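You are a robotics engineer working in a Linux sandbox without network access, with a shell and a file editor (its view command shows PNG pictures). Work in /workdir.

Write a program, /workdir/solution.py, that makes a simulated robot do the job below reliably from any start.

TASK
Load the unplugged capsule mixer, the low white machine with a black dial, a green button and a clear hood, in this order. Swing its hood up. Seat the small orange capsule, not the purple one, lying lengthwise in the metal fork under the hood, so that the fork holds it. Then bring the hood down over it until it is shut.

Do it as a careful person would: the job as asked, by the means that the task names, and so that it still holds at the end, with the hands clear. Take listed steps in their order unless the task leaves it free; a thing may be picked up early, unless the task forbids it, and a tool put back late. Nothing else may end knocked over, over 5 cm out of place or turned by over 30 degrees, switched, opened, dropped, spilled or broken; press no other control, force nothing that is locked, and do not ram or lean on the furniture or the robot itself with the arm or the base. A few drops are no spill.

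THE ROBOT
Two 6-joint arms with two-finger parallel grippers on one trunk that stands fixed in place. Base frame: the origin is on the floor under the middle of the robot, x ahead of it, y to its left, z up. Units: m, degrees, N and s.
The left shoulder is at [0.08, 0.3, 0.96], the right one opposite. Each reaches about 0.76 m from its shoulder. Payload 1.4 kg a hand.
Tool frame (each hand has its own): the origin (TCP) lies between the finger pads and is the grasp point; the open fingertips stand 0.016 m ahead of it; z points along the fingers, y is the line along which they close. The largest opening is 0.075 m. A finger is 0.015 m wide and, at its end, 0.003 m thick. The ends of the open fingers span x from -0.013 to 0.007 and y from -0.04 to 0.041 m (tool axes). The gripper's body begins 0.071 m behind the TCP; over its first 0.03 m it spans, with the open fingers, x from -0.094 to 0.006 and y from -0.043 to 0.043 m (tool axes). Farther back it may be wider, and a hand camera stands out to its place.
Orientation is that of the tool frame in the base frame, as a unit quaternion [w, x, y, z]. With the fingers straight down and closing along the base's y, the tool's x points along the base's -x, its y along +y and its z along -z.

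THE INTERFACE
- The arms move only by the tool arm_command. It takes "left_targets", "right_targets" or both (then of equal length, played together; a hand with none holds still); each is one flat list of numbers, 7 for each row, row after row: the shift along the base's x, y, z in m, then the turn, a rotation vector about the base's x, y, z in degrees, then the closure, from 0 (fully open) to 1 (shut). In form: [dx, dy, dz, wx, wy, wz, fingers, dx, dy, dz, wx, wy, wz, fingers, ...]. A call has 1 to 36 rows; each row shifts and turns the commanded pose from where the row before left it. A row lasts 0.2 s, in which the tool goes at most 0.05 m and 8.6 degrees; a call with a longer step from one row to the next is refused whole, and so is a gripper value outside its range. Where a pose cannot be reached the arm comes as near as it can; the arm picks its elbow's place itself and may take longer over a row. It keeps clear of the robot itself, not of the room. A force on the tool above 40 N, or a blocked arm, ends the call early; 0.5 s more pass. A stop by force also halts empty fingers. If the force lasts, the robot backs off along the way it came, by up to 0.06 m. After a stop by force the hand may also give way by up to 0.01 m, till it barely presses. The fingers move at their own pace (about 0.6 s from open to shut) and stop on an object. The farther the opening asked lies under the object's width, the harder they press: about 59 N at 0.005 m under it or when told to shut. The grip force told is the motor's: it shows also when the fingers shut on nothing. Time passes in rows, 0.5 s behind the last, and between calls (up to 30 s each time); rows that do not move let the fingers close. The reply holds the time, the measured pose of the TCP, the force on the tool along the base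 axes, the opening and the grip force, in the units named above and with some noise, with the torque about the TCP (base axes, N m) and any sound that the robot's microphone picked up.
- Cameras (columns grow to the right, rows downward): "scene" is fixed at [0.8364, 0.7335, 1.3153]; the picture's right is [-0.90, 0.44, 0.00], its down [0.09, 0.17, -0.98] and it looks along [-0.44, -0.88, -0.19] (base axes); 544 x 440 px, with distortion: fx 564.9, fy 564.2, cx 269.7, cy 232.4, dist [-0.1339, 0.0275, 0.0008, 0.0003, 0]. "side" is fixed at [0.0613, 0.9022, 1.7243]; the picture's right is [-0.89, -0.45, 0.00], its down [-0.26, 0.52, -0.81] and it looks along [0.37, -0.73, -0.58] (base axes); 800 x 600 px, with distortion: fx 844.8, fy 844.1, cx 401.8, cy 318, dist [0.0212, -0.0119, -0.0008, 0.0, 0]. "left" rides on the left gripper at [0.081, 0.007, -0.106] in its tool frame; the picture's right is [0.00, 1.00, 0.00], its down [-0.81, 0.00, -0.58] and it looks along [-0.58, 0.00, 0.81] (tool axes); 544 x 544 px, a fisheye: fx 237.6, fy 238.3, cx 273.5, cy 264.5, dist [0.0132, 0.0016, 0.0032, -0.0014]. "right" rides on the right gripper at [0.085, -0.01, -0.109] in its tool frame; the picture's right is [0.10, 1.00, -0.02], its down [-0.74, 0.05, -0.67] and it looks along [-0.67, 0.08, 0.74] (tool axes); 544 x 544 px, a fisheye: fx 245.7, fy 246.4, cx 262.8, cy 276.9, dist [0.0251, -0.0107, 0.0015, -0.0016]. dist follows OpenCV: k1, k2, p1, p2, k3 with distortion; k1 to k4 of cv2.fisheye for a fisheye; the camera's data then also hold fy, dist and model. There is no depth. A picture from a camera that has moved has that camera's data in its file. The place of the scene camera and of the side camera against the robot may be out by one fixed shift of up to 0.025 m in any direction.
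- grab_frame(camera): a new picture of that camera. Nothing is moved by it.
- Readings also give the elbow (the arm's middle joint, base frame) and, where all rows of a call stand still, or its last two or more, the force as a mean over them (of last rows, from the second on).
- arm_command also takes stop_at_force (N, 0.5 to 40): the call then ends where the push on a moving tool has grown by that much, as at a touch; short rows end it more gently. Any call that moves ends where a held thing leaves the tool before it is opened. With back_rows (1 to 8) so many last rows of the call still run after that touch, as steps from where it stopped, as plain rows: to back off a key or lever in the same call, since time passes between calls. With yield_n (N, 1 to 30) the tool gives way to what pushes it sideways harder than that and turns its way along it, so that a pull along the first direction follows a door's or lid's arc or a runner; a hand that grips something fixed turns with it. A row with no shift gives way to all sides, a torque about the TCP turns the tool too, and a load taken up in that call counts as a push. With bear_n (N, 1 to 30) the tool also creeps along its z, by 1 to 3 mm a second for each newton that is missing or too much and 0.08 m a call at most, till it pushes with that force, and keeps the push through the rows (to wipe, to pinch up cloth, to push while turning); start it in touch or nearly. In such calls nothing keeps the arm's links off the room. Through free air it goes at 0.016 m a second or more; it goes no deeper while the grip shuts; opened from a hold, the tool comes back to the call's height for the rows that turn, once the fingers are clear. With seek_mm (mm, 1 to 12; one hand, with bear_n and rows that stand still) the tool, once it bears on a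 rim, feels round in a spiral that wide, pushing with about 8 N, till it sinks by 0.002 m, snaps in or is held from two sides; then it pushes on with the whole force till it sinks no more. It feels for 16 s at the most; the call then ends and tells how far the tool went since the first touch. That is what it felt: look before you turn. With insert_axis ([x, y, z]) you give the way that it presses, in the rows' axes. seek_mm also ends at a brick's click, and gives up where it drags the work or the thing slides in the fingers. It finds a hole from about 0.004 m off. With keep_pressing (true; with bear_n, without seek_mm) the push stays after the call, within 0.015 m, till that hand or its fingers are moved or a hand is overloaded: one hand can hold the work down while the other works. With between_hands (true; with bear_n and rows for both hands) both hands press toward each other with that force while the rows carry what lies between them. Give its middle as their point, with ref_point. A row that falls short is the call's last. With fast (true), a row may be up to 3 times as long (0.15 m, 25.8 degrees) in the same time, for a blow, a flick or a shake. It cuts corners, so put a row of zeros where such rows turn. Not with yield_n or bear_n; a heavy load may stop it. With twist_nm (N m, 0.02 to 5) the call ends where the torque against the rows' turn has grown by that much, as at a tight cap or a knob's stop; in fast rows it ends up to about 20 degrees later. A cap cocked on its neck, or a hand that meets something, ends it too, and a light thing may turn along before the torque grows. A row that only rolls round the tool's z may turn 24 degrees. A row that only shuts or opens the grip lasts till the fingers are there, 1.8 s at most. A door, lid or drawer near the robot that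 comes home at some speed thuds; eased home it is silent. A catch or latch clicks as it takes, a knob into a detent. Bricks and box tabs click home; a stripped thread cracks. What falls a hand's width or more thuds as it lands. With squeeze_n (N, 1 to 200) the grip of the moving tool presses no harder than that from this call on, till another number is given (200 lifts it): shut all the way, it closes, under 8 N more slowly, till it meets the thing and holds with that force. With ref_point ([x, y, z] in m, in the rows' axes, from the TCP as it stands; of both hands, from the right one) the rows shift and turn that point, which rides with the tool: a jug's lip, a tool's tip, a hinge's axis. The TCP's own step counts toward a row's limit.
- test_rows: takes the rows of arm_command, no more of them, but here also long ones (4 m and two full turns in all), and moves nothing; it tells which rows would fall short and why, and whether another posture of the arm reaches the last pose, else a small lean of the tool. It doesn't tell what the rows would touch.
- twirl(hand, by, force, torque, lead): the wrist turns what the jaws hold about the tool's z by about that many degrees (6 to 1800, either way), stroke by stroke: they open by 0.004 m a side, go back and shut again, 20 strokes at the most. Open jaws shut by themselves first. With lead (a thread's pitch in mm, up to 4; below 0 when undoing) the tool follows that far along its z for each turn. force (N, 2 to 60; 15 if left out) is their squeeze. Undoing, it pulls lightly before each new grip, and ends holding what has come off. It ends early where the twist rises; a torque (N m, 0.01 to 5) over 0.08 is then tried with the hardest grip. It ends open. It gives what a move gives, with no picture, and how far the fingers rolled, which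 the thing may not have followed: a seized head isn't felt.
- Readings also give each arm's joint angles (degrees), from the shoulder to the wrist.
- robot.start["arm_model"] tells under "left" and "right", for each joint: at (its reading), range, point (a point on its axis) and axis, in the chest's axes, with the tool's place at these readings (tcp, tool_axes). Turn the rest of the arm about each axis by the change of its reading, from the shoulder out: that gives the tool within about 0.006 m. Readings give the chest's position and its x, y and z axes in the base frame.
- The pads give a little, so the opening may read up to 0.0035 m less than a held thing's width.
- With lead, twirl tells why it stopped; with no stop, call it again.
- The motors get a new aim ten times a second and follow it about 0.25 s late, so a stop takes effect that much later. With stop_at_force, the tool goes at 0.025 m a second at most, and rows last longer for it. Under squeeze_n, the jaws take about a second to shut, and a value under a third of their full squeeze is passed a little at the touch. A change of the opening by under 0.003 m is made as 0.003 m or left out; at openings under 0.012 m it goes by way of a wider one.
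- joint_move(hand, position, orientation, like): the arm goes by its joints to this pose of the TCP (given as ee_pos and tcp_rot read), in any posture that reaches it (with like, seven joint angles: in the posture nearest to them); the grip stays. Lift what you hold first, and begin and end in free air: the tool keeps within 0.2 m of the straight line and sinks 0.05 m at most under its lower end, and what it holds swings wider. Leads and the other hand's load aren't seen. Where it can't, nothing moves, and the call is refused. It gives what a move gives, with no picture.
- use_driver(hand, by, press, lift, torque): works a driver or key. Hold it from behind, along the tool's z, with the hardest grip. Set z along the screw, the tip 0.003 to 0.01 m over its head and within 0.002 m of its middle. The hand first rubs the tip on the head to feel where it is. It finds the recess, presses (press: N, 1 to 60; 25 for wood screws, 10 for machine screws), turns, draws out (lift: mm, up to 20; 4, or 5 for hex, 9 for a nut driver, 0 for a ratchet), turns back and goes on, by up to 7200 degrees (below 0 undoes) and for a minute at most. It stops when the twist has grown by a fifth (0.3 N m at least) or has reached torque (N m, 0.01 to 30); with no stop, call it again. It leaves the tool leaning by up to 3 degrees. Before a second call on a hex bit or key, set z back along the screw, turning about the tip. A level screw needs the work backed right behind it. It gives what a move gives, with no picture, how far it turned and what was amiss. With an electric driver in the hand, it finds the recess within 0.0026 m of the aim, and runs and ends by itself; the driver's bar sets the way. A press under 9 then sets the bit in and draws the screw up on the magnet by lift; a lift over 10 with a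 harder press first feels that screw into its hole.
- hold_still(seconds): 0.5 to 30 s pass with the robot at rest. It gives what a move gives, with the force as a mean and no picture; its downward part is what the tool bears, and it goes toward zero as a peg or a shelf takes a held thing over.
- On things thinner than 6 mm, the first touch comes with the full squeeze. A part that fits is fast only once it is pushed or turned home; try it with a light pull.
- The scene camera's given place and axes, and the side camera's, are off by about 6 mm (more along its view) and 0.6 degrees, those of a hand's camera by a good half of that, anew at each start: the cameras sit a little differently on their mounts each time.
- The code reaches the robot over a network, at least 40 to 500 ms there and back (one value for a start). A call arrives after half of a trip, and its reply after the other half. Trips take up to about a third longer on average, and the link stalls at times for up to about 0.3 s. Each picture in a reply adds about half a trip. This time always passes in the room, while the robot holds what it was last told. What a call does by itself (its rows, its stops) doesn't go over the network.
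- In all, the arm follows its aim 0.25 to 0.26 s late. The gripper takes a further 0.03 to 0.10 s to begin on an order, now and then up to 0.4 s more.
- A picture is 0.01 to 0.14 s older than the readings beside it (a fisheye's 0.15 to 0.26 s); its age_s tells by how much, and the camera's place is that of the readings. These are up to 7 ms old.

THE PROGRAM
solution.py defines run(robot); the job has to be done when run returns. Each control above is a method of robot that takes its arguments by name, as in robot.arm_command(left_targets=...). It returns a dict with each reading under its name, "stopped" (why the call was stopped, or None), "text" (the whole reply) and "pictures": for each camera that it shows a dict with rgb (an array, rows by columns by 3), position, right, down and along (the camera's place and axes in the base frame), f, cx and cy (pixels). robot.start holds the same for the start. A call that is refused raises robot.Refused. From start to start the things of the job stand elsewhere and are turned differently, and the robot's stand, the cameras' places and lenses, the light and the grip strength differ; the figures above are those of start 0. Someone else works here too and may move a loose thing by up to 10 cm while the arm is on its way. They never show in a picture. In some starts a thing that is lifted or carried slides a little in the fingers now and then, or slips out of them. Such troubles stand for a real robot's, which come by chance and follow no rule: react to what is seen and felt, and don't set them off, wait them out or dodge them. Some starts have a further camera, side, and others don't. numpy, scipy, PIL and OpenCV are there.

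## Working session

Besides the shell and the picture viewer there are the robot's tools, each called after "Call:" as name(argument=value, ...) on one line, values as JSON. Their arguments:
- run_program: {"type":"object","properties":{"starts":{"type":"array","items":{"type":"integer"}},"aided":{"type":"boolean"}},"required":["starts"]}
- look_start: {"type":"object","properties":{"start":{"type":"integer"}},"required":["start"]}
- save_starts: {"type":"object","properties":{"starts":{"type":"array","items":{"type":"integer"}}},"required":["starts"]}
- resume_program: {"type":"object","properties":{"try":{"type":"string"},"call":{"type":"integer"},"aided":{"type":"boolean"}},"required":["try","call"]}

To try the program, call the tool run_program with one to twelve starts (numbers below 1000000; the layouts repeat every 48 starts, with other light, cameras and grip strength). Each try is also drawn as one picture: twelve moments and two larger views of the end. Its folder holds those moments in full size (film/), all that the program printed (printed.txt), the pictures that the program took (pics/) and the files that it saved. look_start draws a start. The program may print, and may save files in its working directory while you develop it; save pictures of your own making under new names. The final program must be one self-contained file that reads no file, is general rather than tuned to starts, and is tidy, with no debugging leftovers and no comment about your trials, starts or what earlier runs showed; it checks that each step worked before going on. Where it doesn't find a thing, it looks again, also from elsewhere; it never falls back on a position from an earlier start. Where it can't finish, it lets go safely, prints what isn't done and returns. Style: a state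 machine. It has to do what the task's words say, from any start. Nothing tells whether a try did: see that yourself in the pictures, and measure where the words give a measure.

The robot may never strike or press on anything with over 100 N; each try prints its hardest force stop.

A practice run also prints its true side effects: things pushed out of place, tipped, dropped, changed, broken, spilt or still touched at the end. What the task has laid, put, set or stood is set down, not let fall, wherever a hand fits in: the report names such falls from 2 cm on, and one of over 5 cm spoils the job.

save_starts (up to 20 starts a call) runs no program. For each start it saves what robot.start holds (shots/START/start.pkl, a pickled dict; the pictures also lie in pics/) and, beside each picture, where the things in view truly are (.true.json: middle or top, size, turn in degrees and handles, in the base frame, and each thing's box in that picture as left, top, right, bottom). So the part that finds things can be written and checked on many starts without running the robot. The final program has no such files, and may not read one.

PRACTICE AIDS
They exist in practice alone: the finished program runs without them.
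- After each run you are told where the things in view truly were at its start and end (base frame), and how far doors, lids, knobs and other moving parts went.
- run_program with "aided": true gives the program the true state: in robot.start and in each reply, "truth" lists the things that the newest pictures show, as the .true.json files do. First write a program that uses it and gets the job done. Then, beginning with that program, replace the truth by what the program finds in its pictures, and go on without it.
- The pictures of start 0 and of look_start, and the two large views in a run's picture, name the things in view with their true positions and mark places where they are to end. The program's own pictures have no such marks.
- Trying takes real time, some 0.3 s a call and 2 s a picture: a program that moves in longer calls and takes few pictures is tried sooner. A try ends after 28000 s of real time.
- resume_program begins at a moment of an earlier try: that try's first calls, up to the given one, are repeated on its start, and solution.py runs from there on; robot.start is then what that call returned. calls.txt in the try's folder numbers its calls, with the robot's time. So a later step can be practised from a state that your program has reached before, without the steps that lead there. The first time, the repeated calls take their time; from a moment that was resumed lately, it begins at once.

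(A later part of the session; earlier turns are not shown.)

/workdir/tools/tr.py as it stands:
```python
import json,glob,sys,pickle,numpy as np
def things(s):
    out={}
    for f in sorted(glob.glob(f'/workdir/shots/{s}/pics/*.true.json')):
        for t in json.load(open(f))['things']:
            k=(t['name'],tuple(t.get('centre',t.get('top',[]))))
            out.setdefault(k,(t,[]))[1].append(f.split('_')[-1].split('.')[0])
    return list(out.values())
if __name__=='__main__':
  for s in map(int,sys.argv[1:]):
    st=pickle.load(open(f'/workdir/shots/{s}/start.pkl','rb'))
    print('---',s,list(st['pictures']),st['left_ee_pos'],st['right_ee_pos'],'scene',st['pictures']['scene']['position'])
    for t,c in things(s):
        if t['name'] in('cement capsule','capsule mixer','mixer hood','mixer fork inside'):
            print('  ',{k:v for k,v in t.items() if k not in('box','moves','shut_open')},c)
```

```bash
cd /workdir; cat > tools/mont.py <<'E'
import sys
from PIL import Image
out=sys.argv[1]; n=int(sys.argv[2]); w=int(sys.argv[3]); fs=sys.argv[4:]
ims=[Image.open(f).convert('RGB') for f in fs]
ims=[i.resize((w,int(w*i.height/i.width)),Image.LANCZOS) for i in ims]
h=max(i.height for i in ims)
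M=Image.new('RGB',(n*w,h*((len(ims)+n-1)//n)))
for k,i in enumerate(ims): M.paste(i,((k%n)*w,(k//n)*h))
M.save(out)
E
python3 tools/mont.py pics/m.png 4 480 $(for i in $(seq 0 11); do echo shots/$i/pics/000_scene.png; done); python3 tools/mont.py pics/m2.png 3 640 $(for i in $(seq 1 9); do echo shots/$i/pics/000_side.png; done)
```

```text
(no output)
```

View /workdir/pics/m.png

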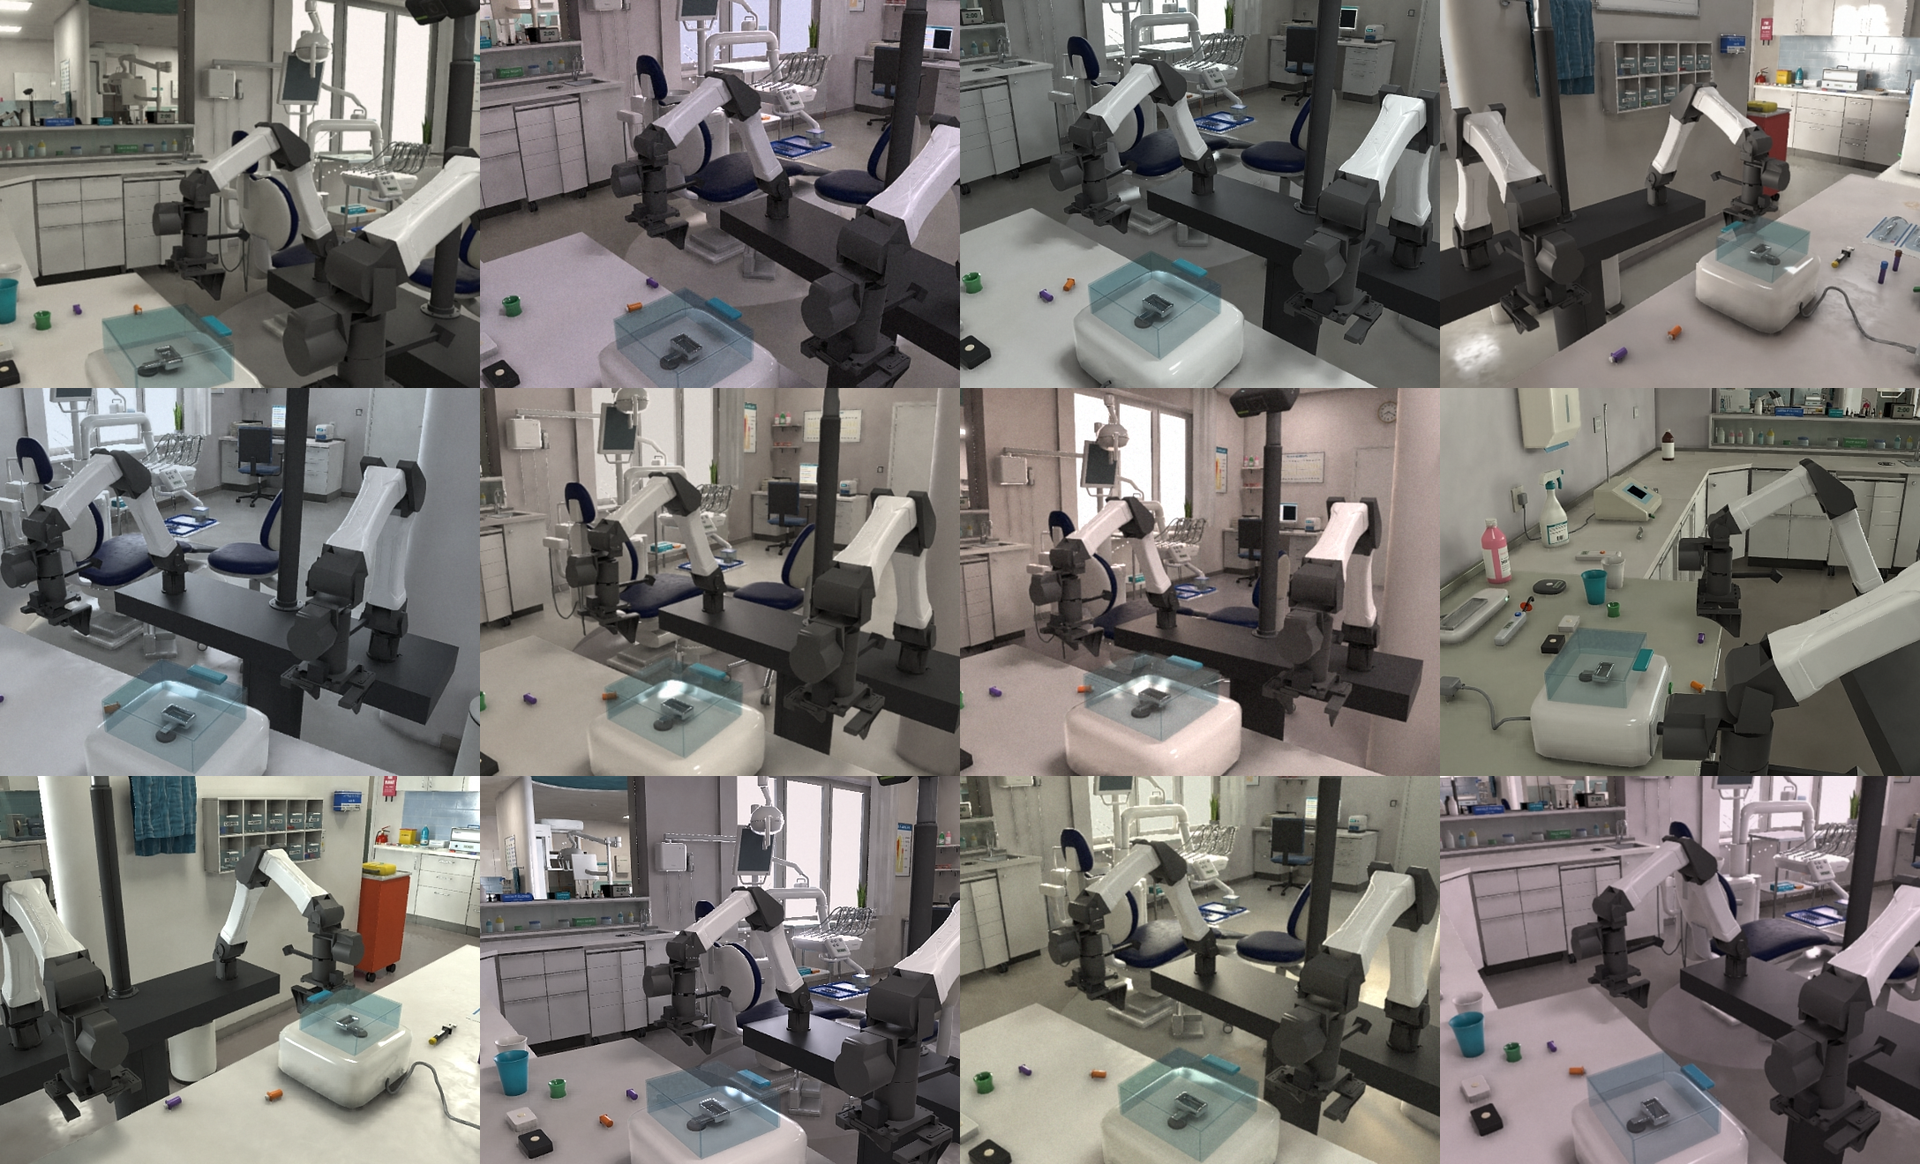

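View /workdir/pics/m2.png

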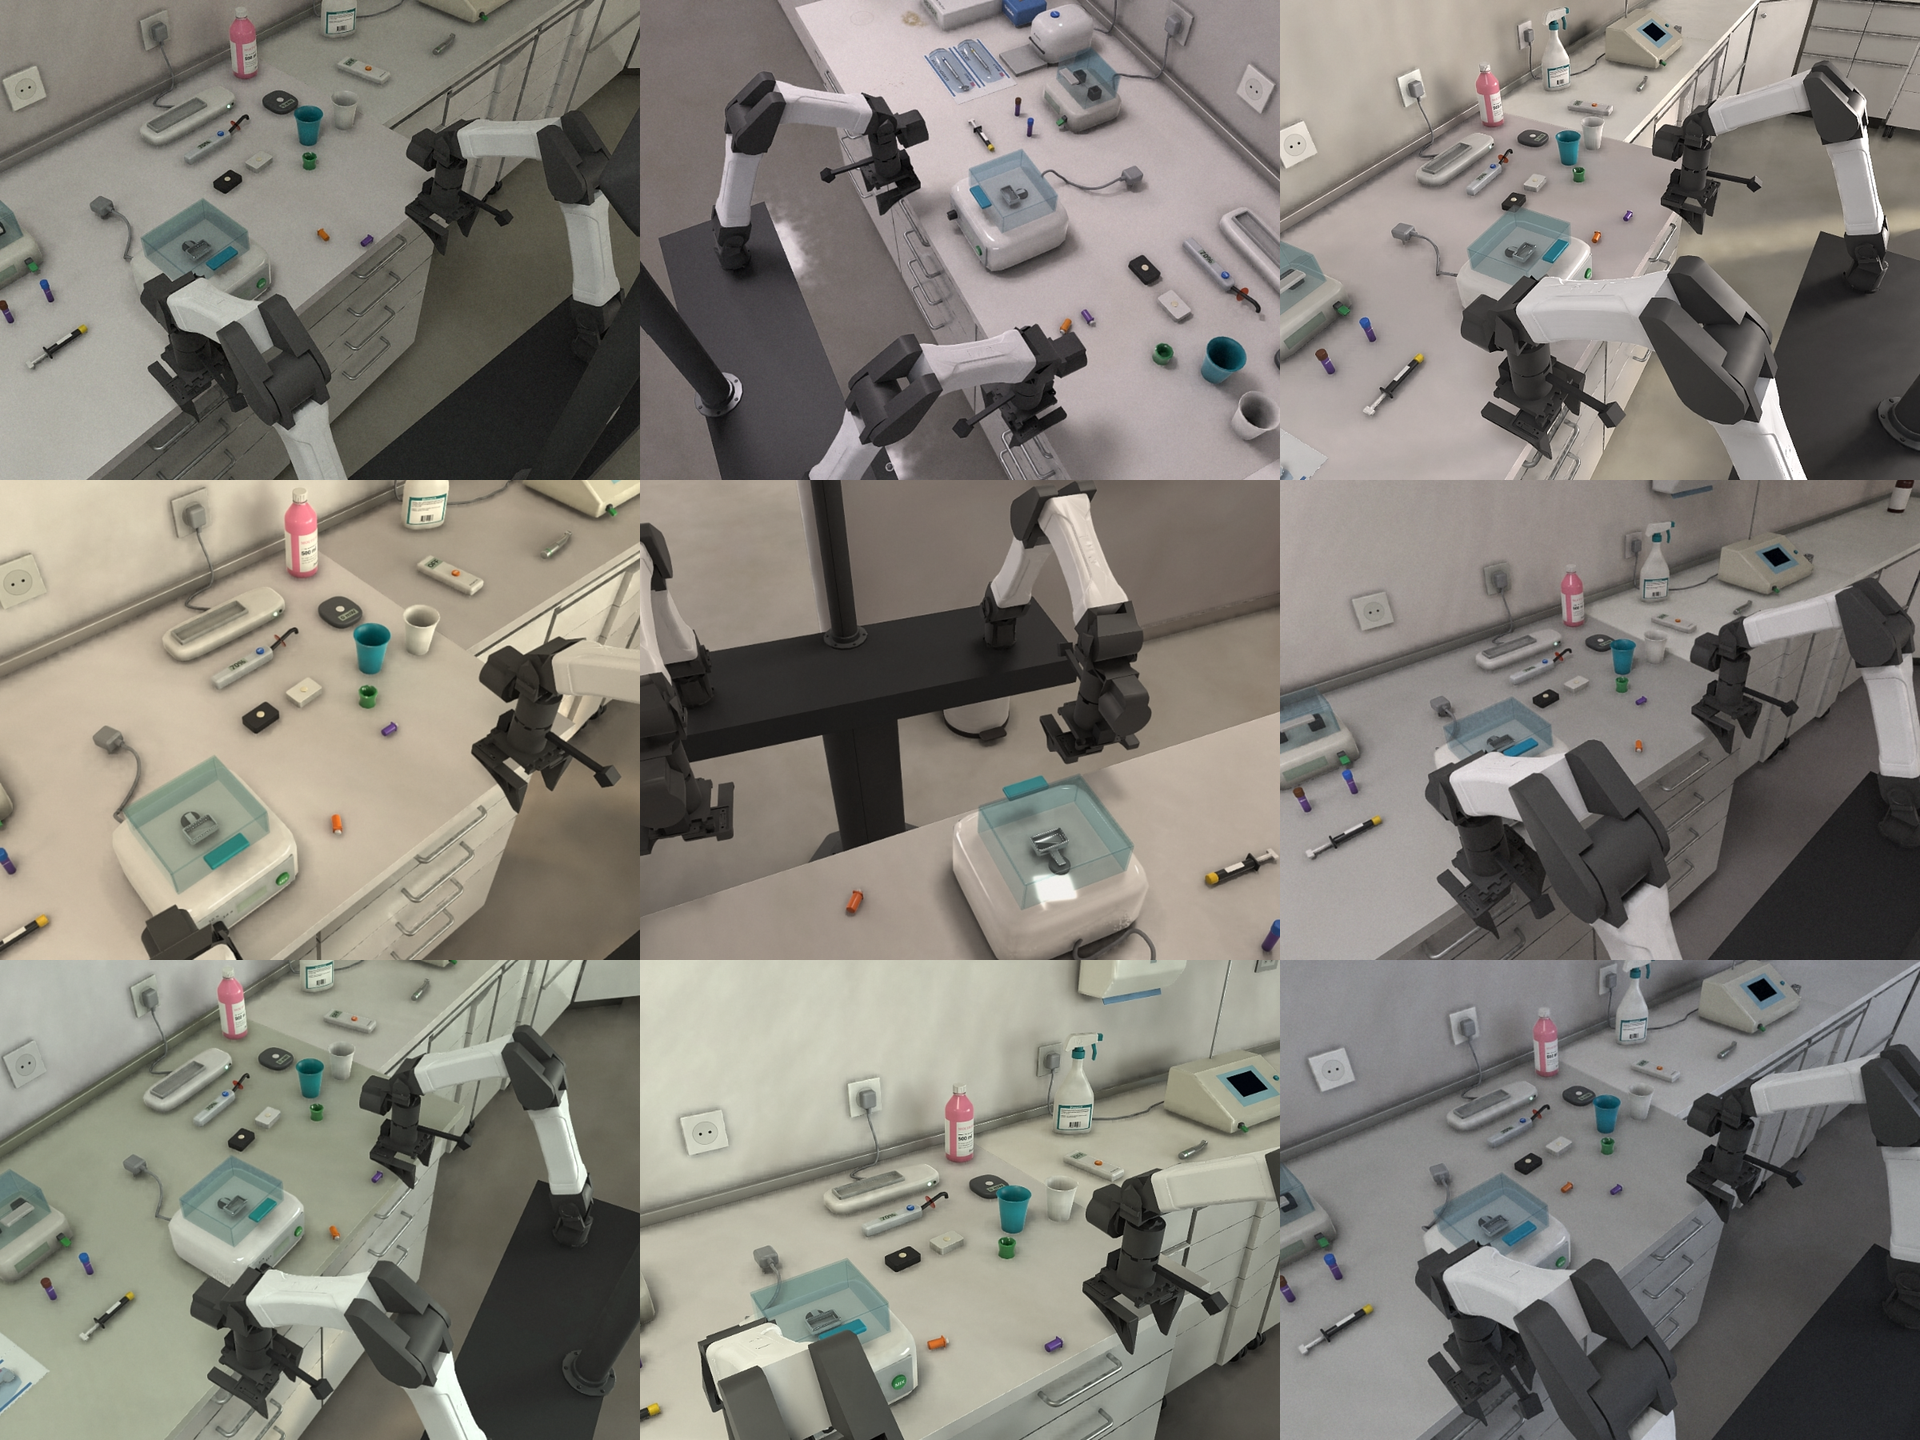

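Call:
save_starts(starts=[20,21,22,23,24,25,26,27,28,29,30,31,32,33,34,35,36,37,38,39])

```text
shots/20: start.pkl, pics/000_scene.true.json, pics/000_right.true.json, pics/000_left.true.json, pics/000_side.true.json
shots/21: start.pkl, pics/000_scene.true.json, pics/000_right.true.json, pics/000_left.true.json, pics/000_side.true.json
shots/22: start.pkl, pics/000_scene.true.json, pics/000_right.true.json, pics/000_left.true.json, pics/000_side.true.json
shots/23: start.pkl, pics/000_scene.true.json, pics/000_right.true.json, pics/000_left.true.json, pics/000_side.true.json
shots/24: start.pkl, pics/000_scene.true.json, pics/000_right.true.json, pics/000_left.true.json, pics/000_side.true.json
shots/25: start.pkl, pics/000_scene.true.json, pics/000_right.true.json, pics/000_left.true.json, pics/000_side.true.json
shots/26: start.pkl, pics/000_scene.true.json, pics/000_right.true.json, pics/000_left.true.json, pics/000_side.true.json
shots/27: start.pkl, pics/000_scene.true.json, pics/000_right.true.json, pics/000_left.true.json, pics/000_side.true.json
shots/28: start.pkl, pics/000_scene.true.json, pics/000_right.true.json, pics/000_left.true.json, pics/000_side.true.json
shots/29: start.pkl, pics/000_scene.true.json, pics/000_right.true.json, pics/000_left.true.json, pics/000_side.true.json
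shots/30: start.pkl, pics/000_scene.true.json, pics/000_right.true.json, pics/000_left.true.json, pics/000_side.true.json
shots/31: start.pkl, pics/000_scene.true.json, pics/000_right.true.json, pics/000_left.true.json, pics/000_side.true.json
shots/32: start.pkl, pics/000_scene.true.json, pics/000_right.true.json, pics/000_left.true.json, pics/000_side.true.json
shots/33: start.pkl, pics/000_scene.true.json, pics/000_right.true.json, pics/000_left.true.json, pics/000_side.true.json
shots/34: start.pkl, pics/000_scene.true.json, pics/000_right.true.json, pics/000_left.true.json, pics/000_side.true.json
shots/35: start.pkl, pics/000_scene.true.json, pics/000_right.true.json, pics/000_left.true.json, pics/000_side.true.json
shots/36: start.pkl, pics/000_scene.true.json, pics/000_right.true.json, pics/000_left.true.json, pics/000_side.true.json
shots/37: start.pkl, pics/000_scene.true.json, pics/000_right.true.json, pics/000_left.true.json, pics/000_side.true.json
shots/38: start.pkl, pics/000_scene.true.json, pics/000_right.true.json, pics/000_left.true.json, pics/000_side.true.json
shots/39: start.pkl, pics/000_scene.true.json, pics/000_right.true.json, pics/000_left.true.json, pics/000_side.true.json
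```

Call:
save_starts(starts=[40,41,42,43,44,45,46,47,48,49,61,109])

```text
shots/40: start.pkl, pics/000_scene.true.json, pics/000_right.true.json, pics/000_left.true.json, pics/000_side.true.json
shots/41: start.pkl, pics/000_scene.true.json, pics/000_right.true.json, pics/000_left.true.json, pics/000_side.true.json
shots/42: start.pkl, pics/000_scene.true.json, pics/000_right.true.json, pics/000_left.true.json, pics/000_side.true.json
shots/43: start.pkl, pics/000_scene.true.json, pics/000_right.true.json, pics/000_left.true.json, pics/000_side.true.json
shots/44: start.pkl, pics/000_scene.true.json, pics/000_right.true.json, pics/000_left.true.json, pics/000_side.true.json
shots/45: start.pkl, pics/000_scene.true.json, pics/000_right.true.json, pics/000_left.true.json, pics/000_side.true.json
shots/46: start.pkl, pics/000_scene.true.json, pics/000_right.true.json, pics/000_left.true.json, pics/000_side.true.json
shots/47: start.pkl, pics/000_scene.true.json, pics/000_right.true.json, pics/000_left.true.json, pics/000_side.true.json
shots/48: start.pkl, pics/000_scene.true.json, pics/000_right.true.json, pics/000_left.true.json, pics/000_side.true.json
shots/49: start.pkl, pics/000_scene.true.json, pics/000_right.true.json, pics/000_left.true.json, pics/000_side.true.json
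shots/61: start.pkl, pics/000_scene.true.json, pics/000_right.true.json, pics/000_left.true.json, pics/000_side.true.json
shots/109: start.pkl, pics/000_scene.true.json, pics/000_right.true.json, pics/000_left.true.json, pics/000_side.true.json
```

```bash
cd /workdir; cat > tools/tab.py <<'E'
import sys; sys.path.insert(0,'/workdir/tools')
from tr import *
for s in list(range(50))+[61,109]:
    st=pickle.load(open(f'/workdir/shots/{s}/start.pkl','rb'))
    T=things(s)
    m=[t for t,c in T if t['name']=='capsule mixer'][0]
    h=[t for t,c in T if t['name']=='mixer hood'][0]
    cs=[t for t,c in T if t['name']=='cement capsule']
    o=[c for c in cs if c['yaw']!=m['yaw']]; p=[c for c in cs if c['yaw']==m['yaw']]
    mc=np.array(m['centre']); 
    dl=np.linalg.norm(mc[:2]-[.06,.3]); dr=np.linalg.norm(mc[:2]-[.06,-.3])
    oc=np.array(o[0]['centre']) if o else np.zeros(3)
    a=np.radians(m['yaw']+90); R=np.array([[np.cos(a),np.sin(a)],[-np.sin(a),np.cos(a)]])
    print(s,m['centre'],m['yaw']+90,m['size'][0],h['now'],'dl %.2f dr %.2f'%(dl,dr),'| O',oc,o and (o[0]['yaw'],o[0]['tilt'],o[0]['size'][0]),'dr %.2f'%np.linalg.norm(oc[:2]-[.06,-.3]),'rel',(R@(oc-mc)[:2]).round(2),'dP',p and np.linalg.norm(np.array(p[0]['centre'])-oc).round(3), np.round(st['pictures']['scene']['position'],1))
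E
python3 tools/tab.py; python3 - <<'E'
import pickle,numpy as np
from scipy.spatial.transform import Rotation as Ro
np.set_printoptions(precision=3,suppress=True,linewidth=200)
for s in range(12):
    st=pickle.load(open(f'/workdir/shots/{s}/start.pkl','rb'))
    for h in('left','right'):
        q=st[h+'_tcp_rot']; R=Ro.from_quat(q[1:]+q[:1]).as_matrix(); p=st['pictures'][h]
        print(s,h,R.T@(p['position']-st[h+'_ee_pos']),R.T@p['right'],R.T@p['along'],p['f'],p['cx'],p['cy'],p['rgb'].shape,p['model'])
E
```

```text
0 [0.64, 0.138, 0.913] 3.0 0.21 -0.0 dl 0.60 dr 0.73 | O [ 0.576 -0.273  0.87 ] (85.0, 0, 0.033) dr 0.52 rel [-0.09 -0.41] dP 0.133 [0.8 0.7 1.3]
1 [0.638, 0.167, 0.909] 7.0 0.21 -0.0 dl 0.59 dr 0.74 | O [ 0.597 -0.108  0.866] (-6.0, 0, 0.033) dr 0.57 rel [-0.07 -0.27] dP 0.097 [0.9 0.7 1.4]
2 [0.633, 0.105, 0.918] 0.0 0.21 -0.0 dl 0.61 dr 0.70 | O [ 0.612 -0.176  0.875] (-148.0, 0, 0.033) dr 0.57 rel [-0.02 -0.28] dP 0.052 [1.  0.5 1.4]
3 [0.626, 0.083, 0.911] 4.0 0.21 -0.0 dl 0.61 dr 0.68 | O [ 0.595 -0.133  0.868] (-77.0, 0, 0.033) dr 0.56 rel [-0.05 -0.21] dP 0.112 [ 1.  -0.6  1.4]
4 [0.588, 0.184, 0.907] 5.0 0.21 -0.0 dl 0.54 dr 0.72 | O [ 0.541 -0.015  0.864] (151.0, 0, 0.033) dr 0.56 rel [-0.06 -0.19] dP 0.227 [1.  0.6 1.4]
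5 [0.633, 0.144, 0.9] 5.0 0.21 -0.0 dl 0.59 dr 0.72 | O [ 0.576 -0.108  0.857] (145.0, 0, 0.033) dr 0.55 rel [-0.08 -0.25] dP 0.159 [1.  0.6 1.3]
6 [0.648, 0.14, 0.915] -2.0 0.21 -0.0 dl 0.61 dr 0.73 | O [ 0.546 -0.132  0.872] (134.0, 0, 0.033) dr 0.51 rel [-0.09 -0.28] dP 0.185 [1.1 0.5 1.3]
7 [0.648, 0.034, 0.905] -7.0 0.21 -0.0 dl 0.65 dr 0.68 | O [ 0.487 -0.073  0.862] (138.0, 0, 0.033) dr 0.48 rel [-0.15 -0.13] dP 0.196 [0.5 0.7 1.4]
8 [0.614, 0.144, 0.913] 0.0 0.21 -0.0 dl 0.58 dr 0.71 | O [ 0.583 -0.026  0.87 ] (-102.0, 0, 0.033) dr 0.59 rel [-0.03 -0.17] dP 0.184 [ 1.  -0.5  1.4]
9 [0.632, 0.133, 0.901] 1.0 0.21 -0.0 dl 0.60 dr 0.72 | O [ 0.71  -0.113  0.858] (-84.0, 0, 0.033) dr 0.68 rel [ 0.07 -0.25] dP 0.111 [1.  0.6 1.3]
10 [0.615, 0.206, 0.905] 6.0 0.21 -0.0 dl 0.56 dr 0.75 | O [ 0.591 -0.082  0.862] (-51.0, 0, 0.033) dr 0.57 rel [-0.05 -0.28] dP 0.15 [1.  0.6 1.4]
11 [0.649, 0.159, 0.902] -5.0 0.21 -0.0 dl 0.61 dr 0.75 | O [ 0.638 -0.136  0.859] (144.0, 0, 0.033) dr 0.60 rel [ 0.01 -0.29] dP 0.118 [0.9 0.6 1.4]
12 [0.628, 0.079, 0.908] 5.0 0.21 -0.0 dl 0.61 dr 0.68 | O [ 0.529 -0.086  0.865] (-164.0, 0, 0.033) dr 0.52 rel [-0.11 -0.16] dP 0.165 [ 1.1 -0.9  1.5]
13 [0.607, -0.286, 0.901] -39.0 0.21 -0.0 dl 0.80 dr 0.55 | O [ 0.514 -0.512  0.858] (160.0, 0, 0.033) dr 0.50 rel [ 0.07 -0.23] dP 0.112 [ 0.6 -1.   1.3]
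14 [0.627, 0.03, 0.907] 3.0 0.21 -0.0 dl 0.63 dr 0.66 | O [ 0.568 -0.234  0.864] (-20.0, 0, 0.033) dr 0.51 rel [-0.07 -0.26] dP 0.106 [0.5 0.8 1.4]
15 [0.649, 0.108, 0.901] -3.0 0.21 -0.0 dl 0.62 dr 0.72 | O [ 0.594 -0.131  0.858] (-148.0, 0, 0.033) dr 0.56 rel [-0.04 -0.24] dP 0.149 [1.1 0.6 1.3]
16 [0.652, 0.137, 0.91] -3.0 0.21 -0.0 dl 0.61 dr 0.74 | O [ 0.553 -0.111  0.867] (-3.0, 0, 0.033) dr 0.53 rel [-0.09 -0.25] dP 0.088 [ 1.  -0.6  1.4]
17 [0.606, 0.2, 0.904] 4.0 0.21 -0.0 dl 0.56 dr 0.74 | O [ 0.648 -0.012  0.861] (-39.0, 0, 0.033) dr 0.65 rel [ 0.03 -0.21] dP 0.118 [ 0.4 -0.1  1.9]
18 [0.638, 0.169, 0.901] 5.0 0.21 -0.0 dl 0.59 dr 0.74 | O [ 0.693 -0.073  0.858] (-24.0, 0, 0.033) dr 0.67 rel [ 0.03 -0.25] dP 0.135 [1.1 0.5 1.4]
19 [0.619, 0.093, 0.91] -5.0 0.21 -0.0 dl 0.60 dr 0.68 | O [ 0.488 -0.159  0.866] (-166.0, 0, 0.033) dr 0.45 rel [-0.11 -0.26] dP 0.071 [1.  0.5 1.4]
20 [0.646, 0.093, 0.902] -3.0 0.21 -0.0 dl 0.62 dr 0.71 | O [ 0.655 -0.257  0.859] (-169.0, 0, 0.033) dr 0.60 rel [ 0.03 -0.35] dP 0.056 [ 1.  -0.6  1.3]
21 [0.611, 0.147, 0.915] -1.0 0.21 -0.0 dl 0.57 dr 0.71 | O [ 0.49  -0.036  0.872] (-30.0, 0, 0.033) dr 0.50 rel [-0.12 -0.19] dP 0.163 [ 1.  -0.5  1.4]
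22 [0.632, 0.102, 0.906] 1.0 0.21 -0.0 dl 0.61 dr 0.70 | O [ 0.673 -0.348  0.863] (-76.0, 0, 0.033) dr 0.61 rel [ 0.03 -0.45] dP 0.062 [1.1 0.5 1.4]
23 [0.618, 0.114, 0.911] -5.0 0.21 -0.0 dl 0.59 dr 0.69 | O [ 0.53  -0.058  0.868] (-79.0, 0, 0.033) dr 0.53 rel [-0.07 -0.18] dP 0.144 [ 0.6 -0.8  1.4]
24 [0.604, 0.16, 0.901] 1.0 0.21 -0.0 dl 0.56 dr 0.71 | O [ 0.66  -0.056  0.858] (-145.0, 0, 0.033) dr 0.65 rel [ 0.05 -0.22] dP 0.155 [ 1.  -0.6  1.2]
25 [0.651, 0.111, 0.915] -1.0 0.21 -0.0 dl 0.62 dr 0.72 | O [ 0.69  -0.174  0.872] (161.0, 0, 0.033) dr 0.64 rel [ 0.04 -0.28] dP 0.143 [1.1 0.5 1.4]
26 [0.61, 0.238, 0.907] 7.0 0.21 -0.0 dl 0.55 dr 0.77 | O [ 0.652 -0.132  0.864] (135.0, 0, 0.033) dr 0.62 rel [-0.   -0.37] dP 0.118 [0.6 0.8 1.4]
27 [0.617, 0.122, 0.92] 4.0 0.21 -0.0 dl 0.58 dr 0.70 | O [ 0.509 -0.07   0.877] (-163.0, 0, 0.033) dr 0.50 rel [-0.12 -0.18] dP 0.163 [ 1.  -0.6  1.3]
28 [0.631, 0.061, 0.917] -2.0 0.21 -0.0 dl 0.62 dr 0.68 | O [ 0.617 -0.304  0.874] (31.0, 0, 0.033) dr 0.56 rel [-0.   -0.37] dP 0.148 [0.9 0.7 1.4]
29 [0.59, 0.185, 0.905] 5.0 0.21 -0.0 dl 0.54 dr 0.72 | O [ 0.57  -0.087  0.862] (31.0, 0, 0.033) dr 0.55 rel [-0.04 -0.27] dP 0.051 [0.9 0.6 1.4]
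30 [0.65, 0.14, 0.91] 0.0 0.21 -0.0 dl 0.61 dr 0.74 | O [ 0.626 -0.202  0.867] (114.0, 0, 0.033) dr 0.57 rel [-0.02 -0.34] dP 0.09 [0.7 0.7 1.4]
31 [0.615, 0.013, 0.912] -7.0 0.21 -0.0 dl 0.62 dr 0.64 | O [ 0.615 -0.16   0.869] (122.0, 0, 0.033) dr 0.57 rel [ 0.02 -0.17] dP 0.198 [ 0.9 -0.7  1.4]
32 [0.655, 0.232, 0.918] -7.0 0.21 -0.0 dl 0.60 dr 0.80 | O [ 0.611 -0.316  0.875] (156.0, 0, 0.033) dr 0.55 rel [ 0.02 -0.55] dP 0.051 [1.1 0.5 1.3]
33 [0.517, -0.339, 0.912] -43.0 0.21 -0.0 dl 0.79 dr 0.46 | O [ 0.427 -0.527  0.869] (-18.0, 0, 0.033) dr 0.43 rel [ 0.06 -0.2 ] dP 0.071 [ 0.3 -1.1  1.5]
34 [0.657, 0.105, 0.912] -5.0 0.21 -0.0 dl 0.63 dr 0.72 | O [ 0.592 -0.119  0.869] (65.0, 0, 0.033) dr 0.56 rel [-0.05 -0.23] dP 0.218 [0.5 0.8 1.4]
35 [0.605, 0.081, 0.91] 1.0 0.21 -0.0 dl 0.59 dr 0.66 | O [ 0.528 -0.131  0.867] (43.0, 0, 0.033) dr 0.50 rel [-0.08 -0.21] dP 0.23 [ 0.6 -0.7  1.4]
36 [0.618, 0.122, 0.908] -4.0 0.21 -0.0 dl 0.59 dr 0.70 | O [ 0.56  -0.146  0.865] (169.0, 0, 0.033) dr 0.52 rel [-0.04 -0.27] dP 0.08 [1.1 0.5 1.3]
37 [0.603, 0.16, 0.914] 2.0 0.21 -0.0 dl 0.56 dr 0.71 | O [ 0.554 -0.027  0.871] (91.0, 0, 0.033) dr 0.56 rel [-0.06 -0.19] dP 0.136 [ 0.6 -0.7  1.4]
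38 [0.632, 0.135, 0.907] 0.0 0.21 -0.0 dl 0.60 dr 0.72 | O [ 0.681 -0.281  0.864] (-26.0, 0, 0.033) dr 0.62 rel [ 0.05 -0.42] dP 0.072 [ 1.  -0.6  1.4]
39 [0.614, 0.074, 0.904] -5.0 0.21 -0.0 dl 0.60 dr 0.67 | O [ 0.631 -0.069  0.86 ] (-6.0, 0, 0.033) dr 0.62 rel [ 0.03 -0.14] dP 0.203 [ 1.  -0.5  1.4]
40 [0.65, 0.086, 0.913] 0.0 0.21 -0.0 dl 0.63 dr 0.71 | O [ 0.566 -0.13   0.87 ] (-3.0, 0, 0.033) dr 0.53 rel [-0.08 -0.22] dP 0.209 [ 0.9 -0.6  1.4]
41 [0.653, 0.041, 0.916] -3.0 0.21 -0.0 dl 0.65 dr 0.68 | O [ 0.656 -0.151  0.873] (31.0, 0, 0.033) dr 0.61 rel [ 0.01 -0.19] dP 0.141 [1.1 0.4 1.4]
42 [0.593, 0.174, 0.902] 6.0 0.21 -0.0 dl 0.55 dr 0.71 | O [ 0.54  -0.14   0.859] (39.0, 0, 0.033) dr 0.51 rel [-0.09 -0.31] dP 0.16 [0.9 0.6 1.4]
43 [0.657, 0.034, 0.907] -4.0 0.21 -0.0 dl 0.65 dr 0.68 | O [ 0.587 -0.216  0.864] (105.0, 0, 0.033) dr 0.53 rel [-0.05 -0.25] dP 0.066 [ 1.1 -0.6  1.3]
44 [0.663, 0.079, 0.916] -7.0 0.21 -0.0 dl 0.64 dr 0.71 | O [ 0.644 -0.139  0.872] (76.0, 0, 0.033) dr 0.61 rel [ 0.01 -0.22] dP 0.164 [ 0.6 -0.8  1.4]
45 [0.648, 0.113, 0.912] 2.0 0.21 -0.0 dl 0.62 dr 0.72 | O [ 0.625 -0.161  0.869] (-159.0, 0, 0.033) dr 0.58 rel [-0.03 -0.27] dP 0.131 [1.1 0.5 1.4]
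46 [0.661, 0.145, 0.9] -7.0 0.21 -0.0 dl 0.62 dr 0.75 | O [ 0.576 -0.328  0.857] (-132.0, 0, 0.033) dr 0.52 rel [-0.03 -0.48] dP 0.059 [0.8 0.7 1.3]
47 [0.634, 0.137, 0.916] 2.0 0.21 -0.0 dl 0.60 dr 0.72 | O [ 0.676 -0.204  0.873] (-7.0, 0, 0.033) dr 0.62 rel [ 0.03 -0.34] dP 0.123 [0.4 0.8 1.4]
48 [0.64, 0.138, 0.913] 3.0 0.21 -0.0 dl 0.60 dr 0.73 | O [ 0.576 -0.273  0.87 ] (85.0, 0, 0.033) dr 0.52 rel [-0.09 -0.41] dP 0.133 [0.9 0.7 1.4]
49 [0.638, 0.167, 0.909] 7.0 0.21 -0.0 dl 0.59 dr 0.74 | O [ 0.597 -0.108  0.866] (-6.0, 0, 0.033) dr 0.57 rel [-0.07 -0.27] dP 0.097 [1.  0.6 1.4]
61 [0.607, -0.286, 0.901] -39.0 0.21 -0.0 dl 0.80 dr 0.55 | O [ 0.514 -0.512  0.858] (160.0, 0, 0.033) dr 0.50 rel [ 0.07 -0.23] dP 0.112 [1.3 0.1 1.3]
109 [0.607, -0.287, 0.901] -39.0 0.21 -0.0 dl 0.80 dr 0.55 | O [ 0.514 -0.512  0.858] (160.0, 0, 0.033) dr 0.50 rel [ 0.07 -0.23] dP 0.112 [ 1.3 -0.1  1.4]
0 left [ 0.081  0.008 -0.106] [ 0.001  1.    -0.001] [-0.585  0.001  0.811] 237.6 273.5 264.5 (544, 544, 3) fisheye
0 right [ 0.085 -0.01  -0.11 ] [ 0.097  0.995 -0.025] [-0.669  0.084  0.739] 245.7 262.8 276.9 (544, 544, 3) fisheye
1 left [ 0.085  0.015 -0.109] [-0.117  0.992 -0.045] [-0.556 -0.028  0.831] 243.4 277.7 277.3 (544, 544, 3) fisheye
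1 right [ 0.077 -0.003 -0.106] [ 0.158  0.987 -0.   ] [-0.584  0.094  0.806] 242.2 286.2 258.4 (544, 544, 3) fisheye
2 left [ 0.078  0.007 -0.106] [-0.004  0.999  0.031] [-0.638 -0.026  0.77 ] 251.5 272.8 263.4 (544, 544, 3) fisheye
2 right [ 0.088 -0.009 -0.108] [ 0.028  0.998 -0.065] [-0.587  0.069  0.807] 261.5 267.8 264.3 (544, 544, 3) fisheye
3 left [ 0.078  0.006 -0.106] [-0.156  0.987  0.033] [-0.661 -0.129  0.739] 234.2 286.3 272.8 (544, 544, 3) fisheye
3 right [ 0.081 -0.004 -0.107] [ 0.04   0.998 -0.038] [-0.664  0.055  0.746] 265.7 266.3 288.3 (544, 544, 3) fisheye
4 left [ 0.083  0.005 -0.105] [0.007 1.    0.008] [-0.606 -0.002  0.795] 234.4 270.1 278.0 (544, 544, 3) fisheye
4 right [ 0.087 -0.013 -0.11 ] [0.128 0.991 0.033] [-0.619  0.054  0.784] 269.0 271.4 266.8 (544, 544, 3) fisheye
5 left [ 0.081  0.003 -0.107] [-0.142  0.987 -0.068] [-0.655 -0.043  0.755] 238.4 277.6 275.3 (544, 544, 3) fisheye
5 right [ 0.084 -0.012 -0.107] [ 0.117  0.993 -0.007] [-0.579  0.074  0.812] 234.6 276.8 281.4 (544, 544, 3) fisheye
6 left [ 0.086  0.004 -0.111] [-0.116  0.988 -0.103] [-0.65   0.002  0.76 ] 245.1 279.9 270.4 (544, 544, 3) fisheye
6 right [ 0.081 -0.004 -0.108] [ 0.013  0.999 -0.047] [-0.591  0.045  0.805] 244.3 280.6 269.2 (544, 544, 3) fisheye
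7 left [ 0.08   0.005 -0.106] [-0.049  0.999  0.01 ] [-0.668 -0.04   0.743] 248.8 271.3 263.2 (544, 544, 3) fisheye
7 right [ 0.073 -0.01  -0.102] [0.144 0.984 0.108] [-0.66   0.014  0.751] 250.4 288.3 270.2 (544, 544, 3) fisheye
8 left [ 0.083  0.004 -0.107] [-0.127  0.991  0.046] [-0.598 -0.113  0.794] 229.6 272.8 281.6 (544, 544, 3) fisheye
8 right [ 0.086 -0.013 -0.107] [0.197 0.98  0.031] [-0.583  0.092  0.807] 237.9 278.3 268.2 (544, 544, 3) fisheye
9 left [ 0.079  0.008 -0.105] [-0.213  0.977 -0.006] [-0.544 -0.113  0.832] 242.8 269.0 263.2 (544, 544, 3) fisheye
9 right [ 0.085 -0.013 -0.11 ] [ 0.166  0.986 -0.004] [-0.631  0.109  0.768] 258.3 267.3 255.7 (544, 544, 3) fisheye
10 left [ 0.08   0.009 -0.105] [-0.116  0.993  0.024] [-0.597 -0.089  0.797] 253.2 275.2 278.8 (544, 544, 3) fisheye
10 right [ 0.081 -0.004 -0.106] [ 0.009  1.    -0.006] [-0.551  0.01   0.835] 246.0 283.7 272.4 (544, 544, 3) fisheye
11 left [ 0.083  0.014 -0.109] [-0.107  0.991 -0.085] [-0.655 -0.006  0.755] 241.5 275.1 279.6 (544, 544, 3) fisheye
11 right [ 0.083 -0.009 -0.108] [ 0.061  0.997 -0.05 ] [-0.654  0.078  0.753] 252.2 280.4 270.4 (544, 544, 3) fisheye
```

```bash
cd /workdir; cat > tools/zoomtrue.py <<'E'
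import json,glob,sys
from PIL import Image
name=sys.argv[1]
L=[]
for f in glob.glob('/workdir/shots/*/pics/000_s*.true.json'):
    for t in json.load(open(f))['things']:
        if t['name']==name and 'box' in t:
            b=t['box']; L.append(((b[2]-b[0])*(b[3]-b[1]),f,b))
L.sort(reverse=True)
M=Image.new('RGB',(1600,1200))
for k,(a,f,b) in enumerate(L[:12]):
    im=Image.open(f.replace('.true.json','.png')); cx=(b[0]+b[2])/2; cy=(b[1]+b[3])/2; r=max(b[2]-b[0],b[3]-b[1])*0.65
    M.paste(im.crop((int(cx-r),int(cy-r),int(cx+r),int(cy+r))).resize((400,400),Image.BICUBIC),(k%4*400,k//4*400)); print(f,b)
M.save('/workdir/pics/m.png')
E
python3 tools/zoomtrue.py 'mixer fork'
```

```text
/workdir/shots/16/pics/000_side.true.json [330, 478, 385, 533]
/workdir/shots/13/pics/000_side.true.json [450, 444, 502, 495]
/workdir/shots/15/pics/000_side.true.json [471, 457, 521, 509]
/workdir/shots/35/pics/000_side.true.json [273, 447, 327, 494]
/workdir/shots/5/pics/000_side.true.json [487, 434, 537, 484]
/workdir/shots/40/pics/000_side.true.json [234, 444, 283, 486]
/workdir/shots/37/pics/000_side.true.json [230, 447, 277, 489]
/workdir/shots/33/pics/000_side.true.json [442, 389, 484, 434]
/workdir/shots/4/pics/000_side.true.json [228, 415, 274, 456]
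/workdir/shots/28/pics/000_side.true.json [233, 436, 279, 477]
/workdir/shots/17/pics/000_side.true.json [276, 329, 323, 368]
/workdir/shots/41/pics/000_side.true.json [425, 348, 469, 383]
```

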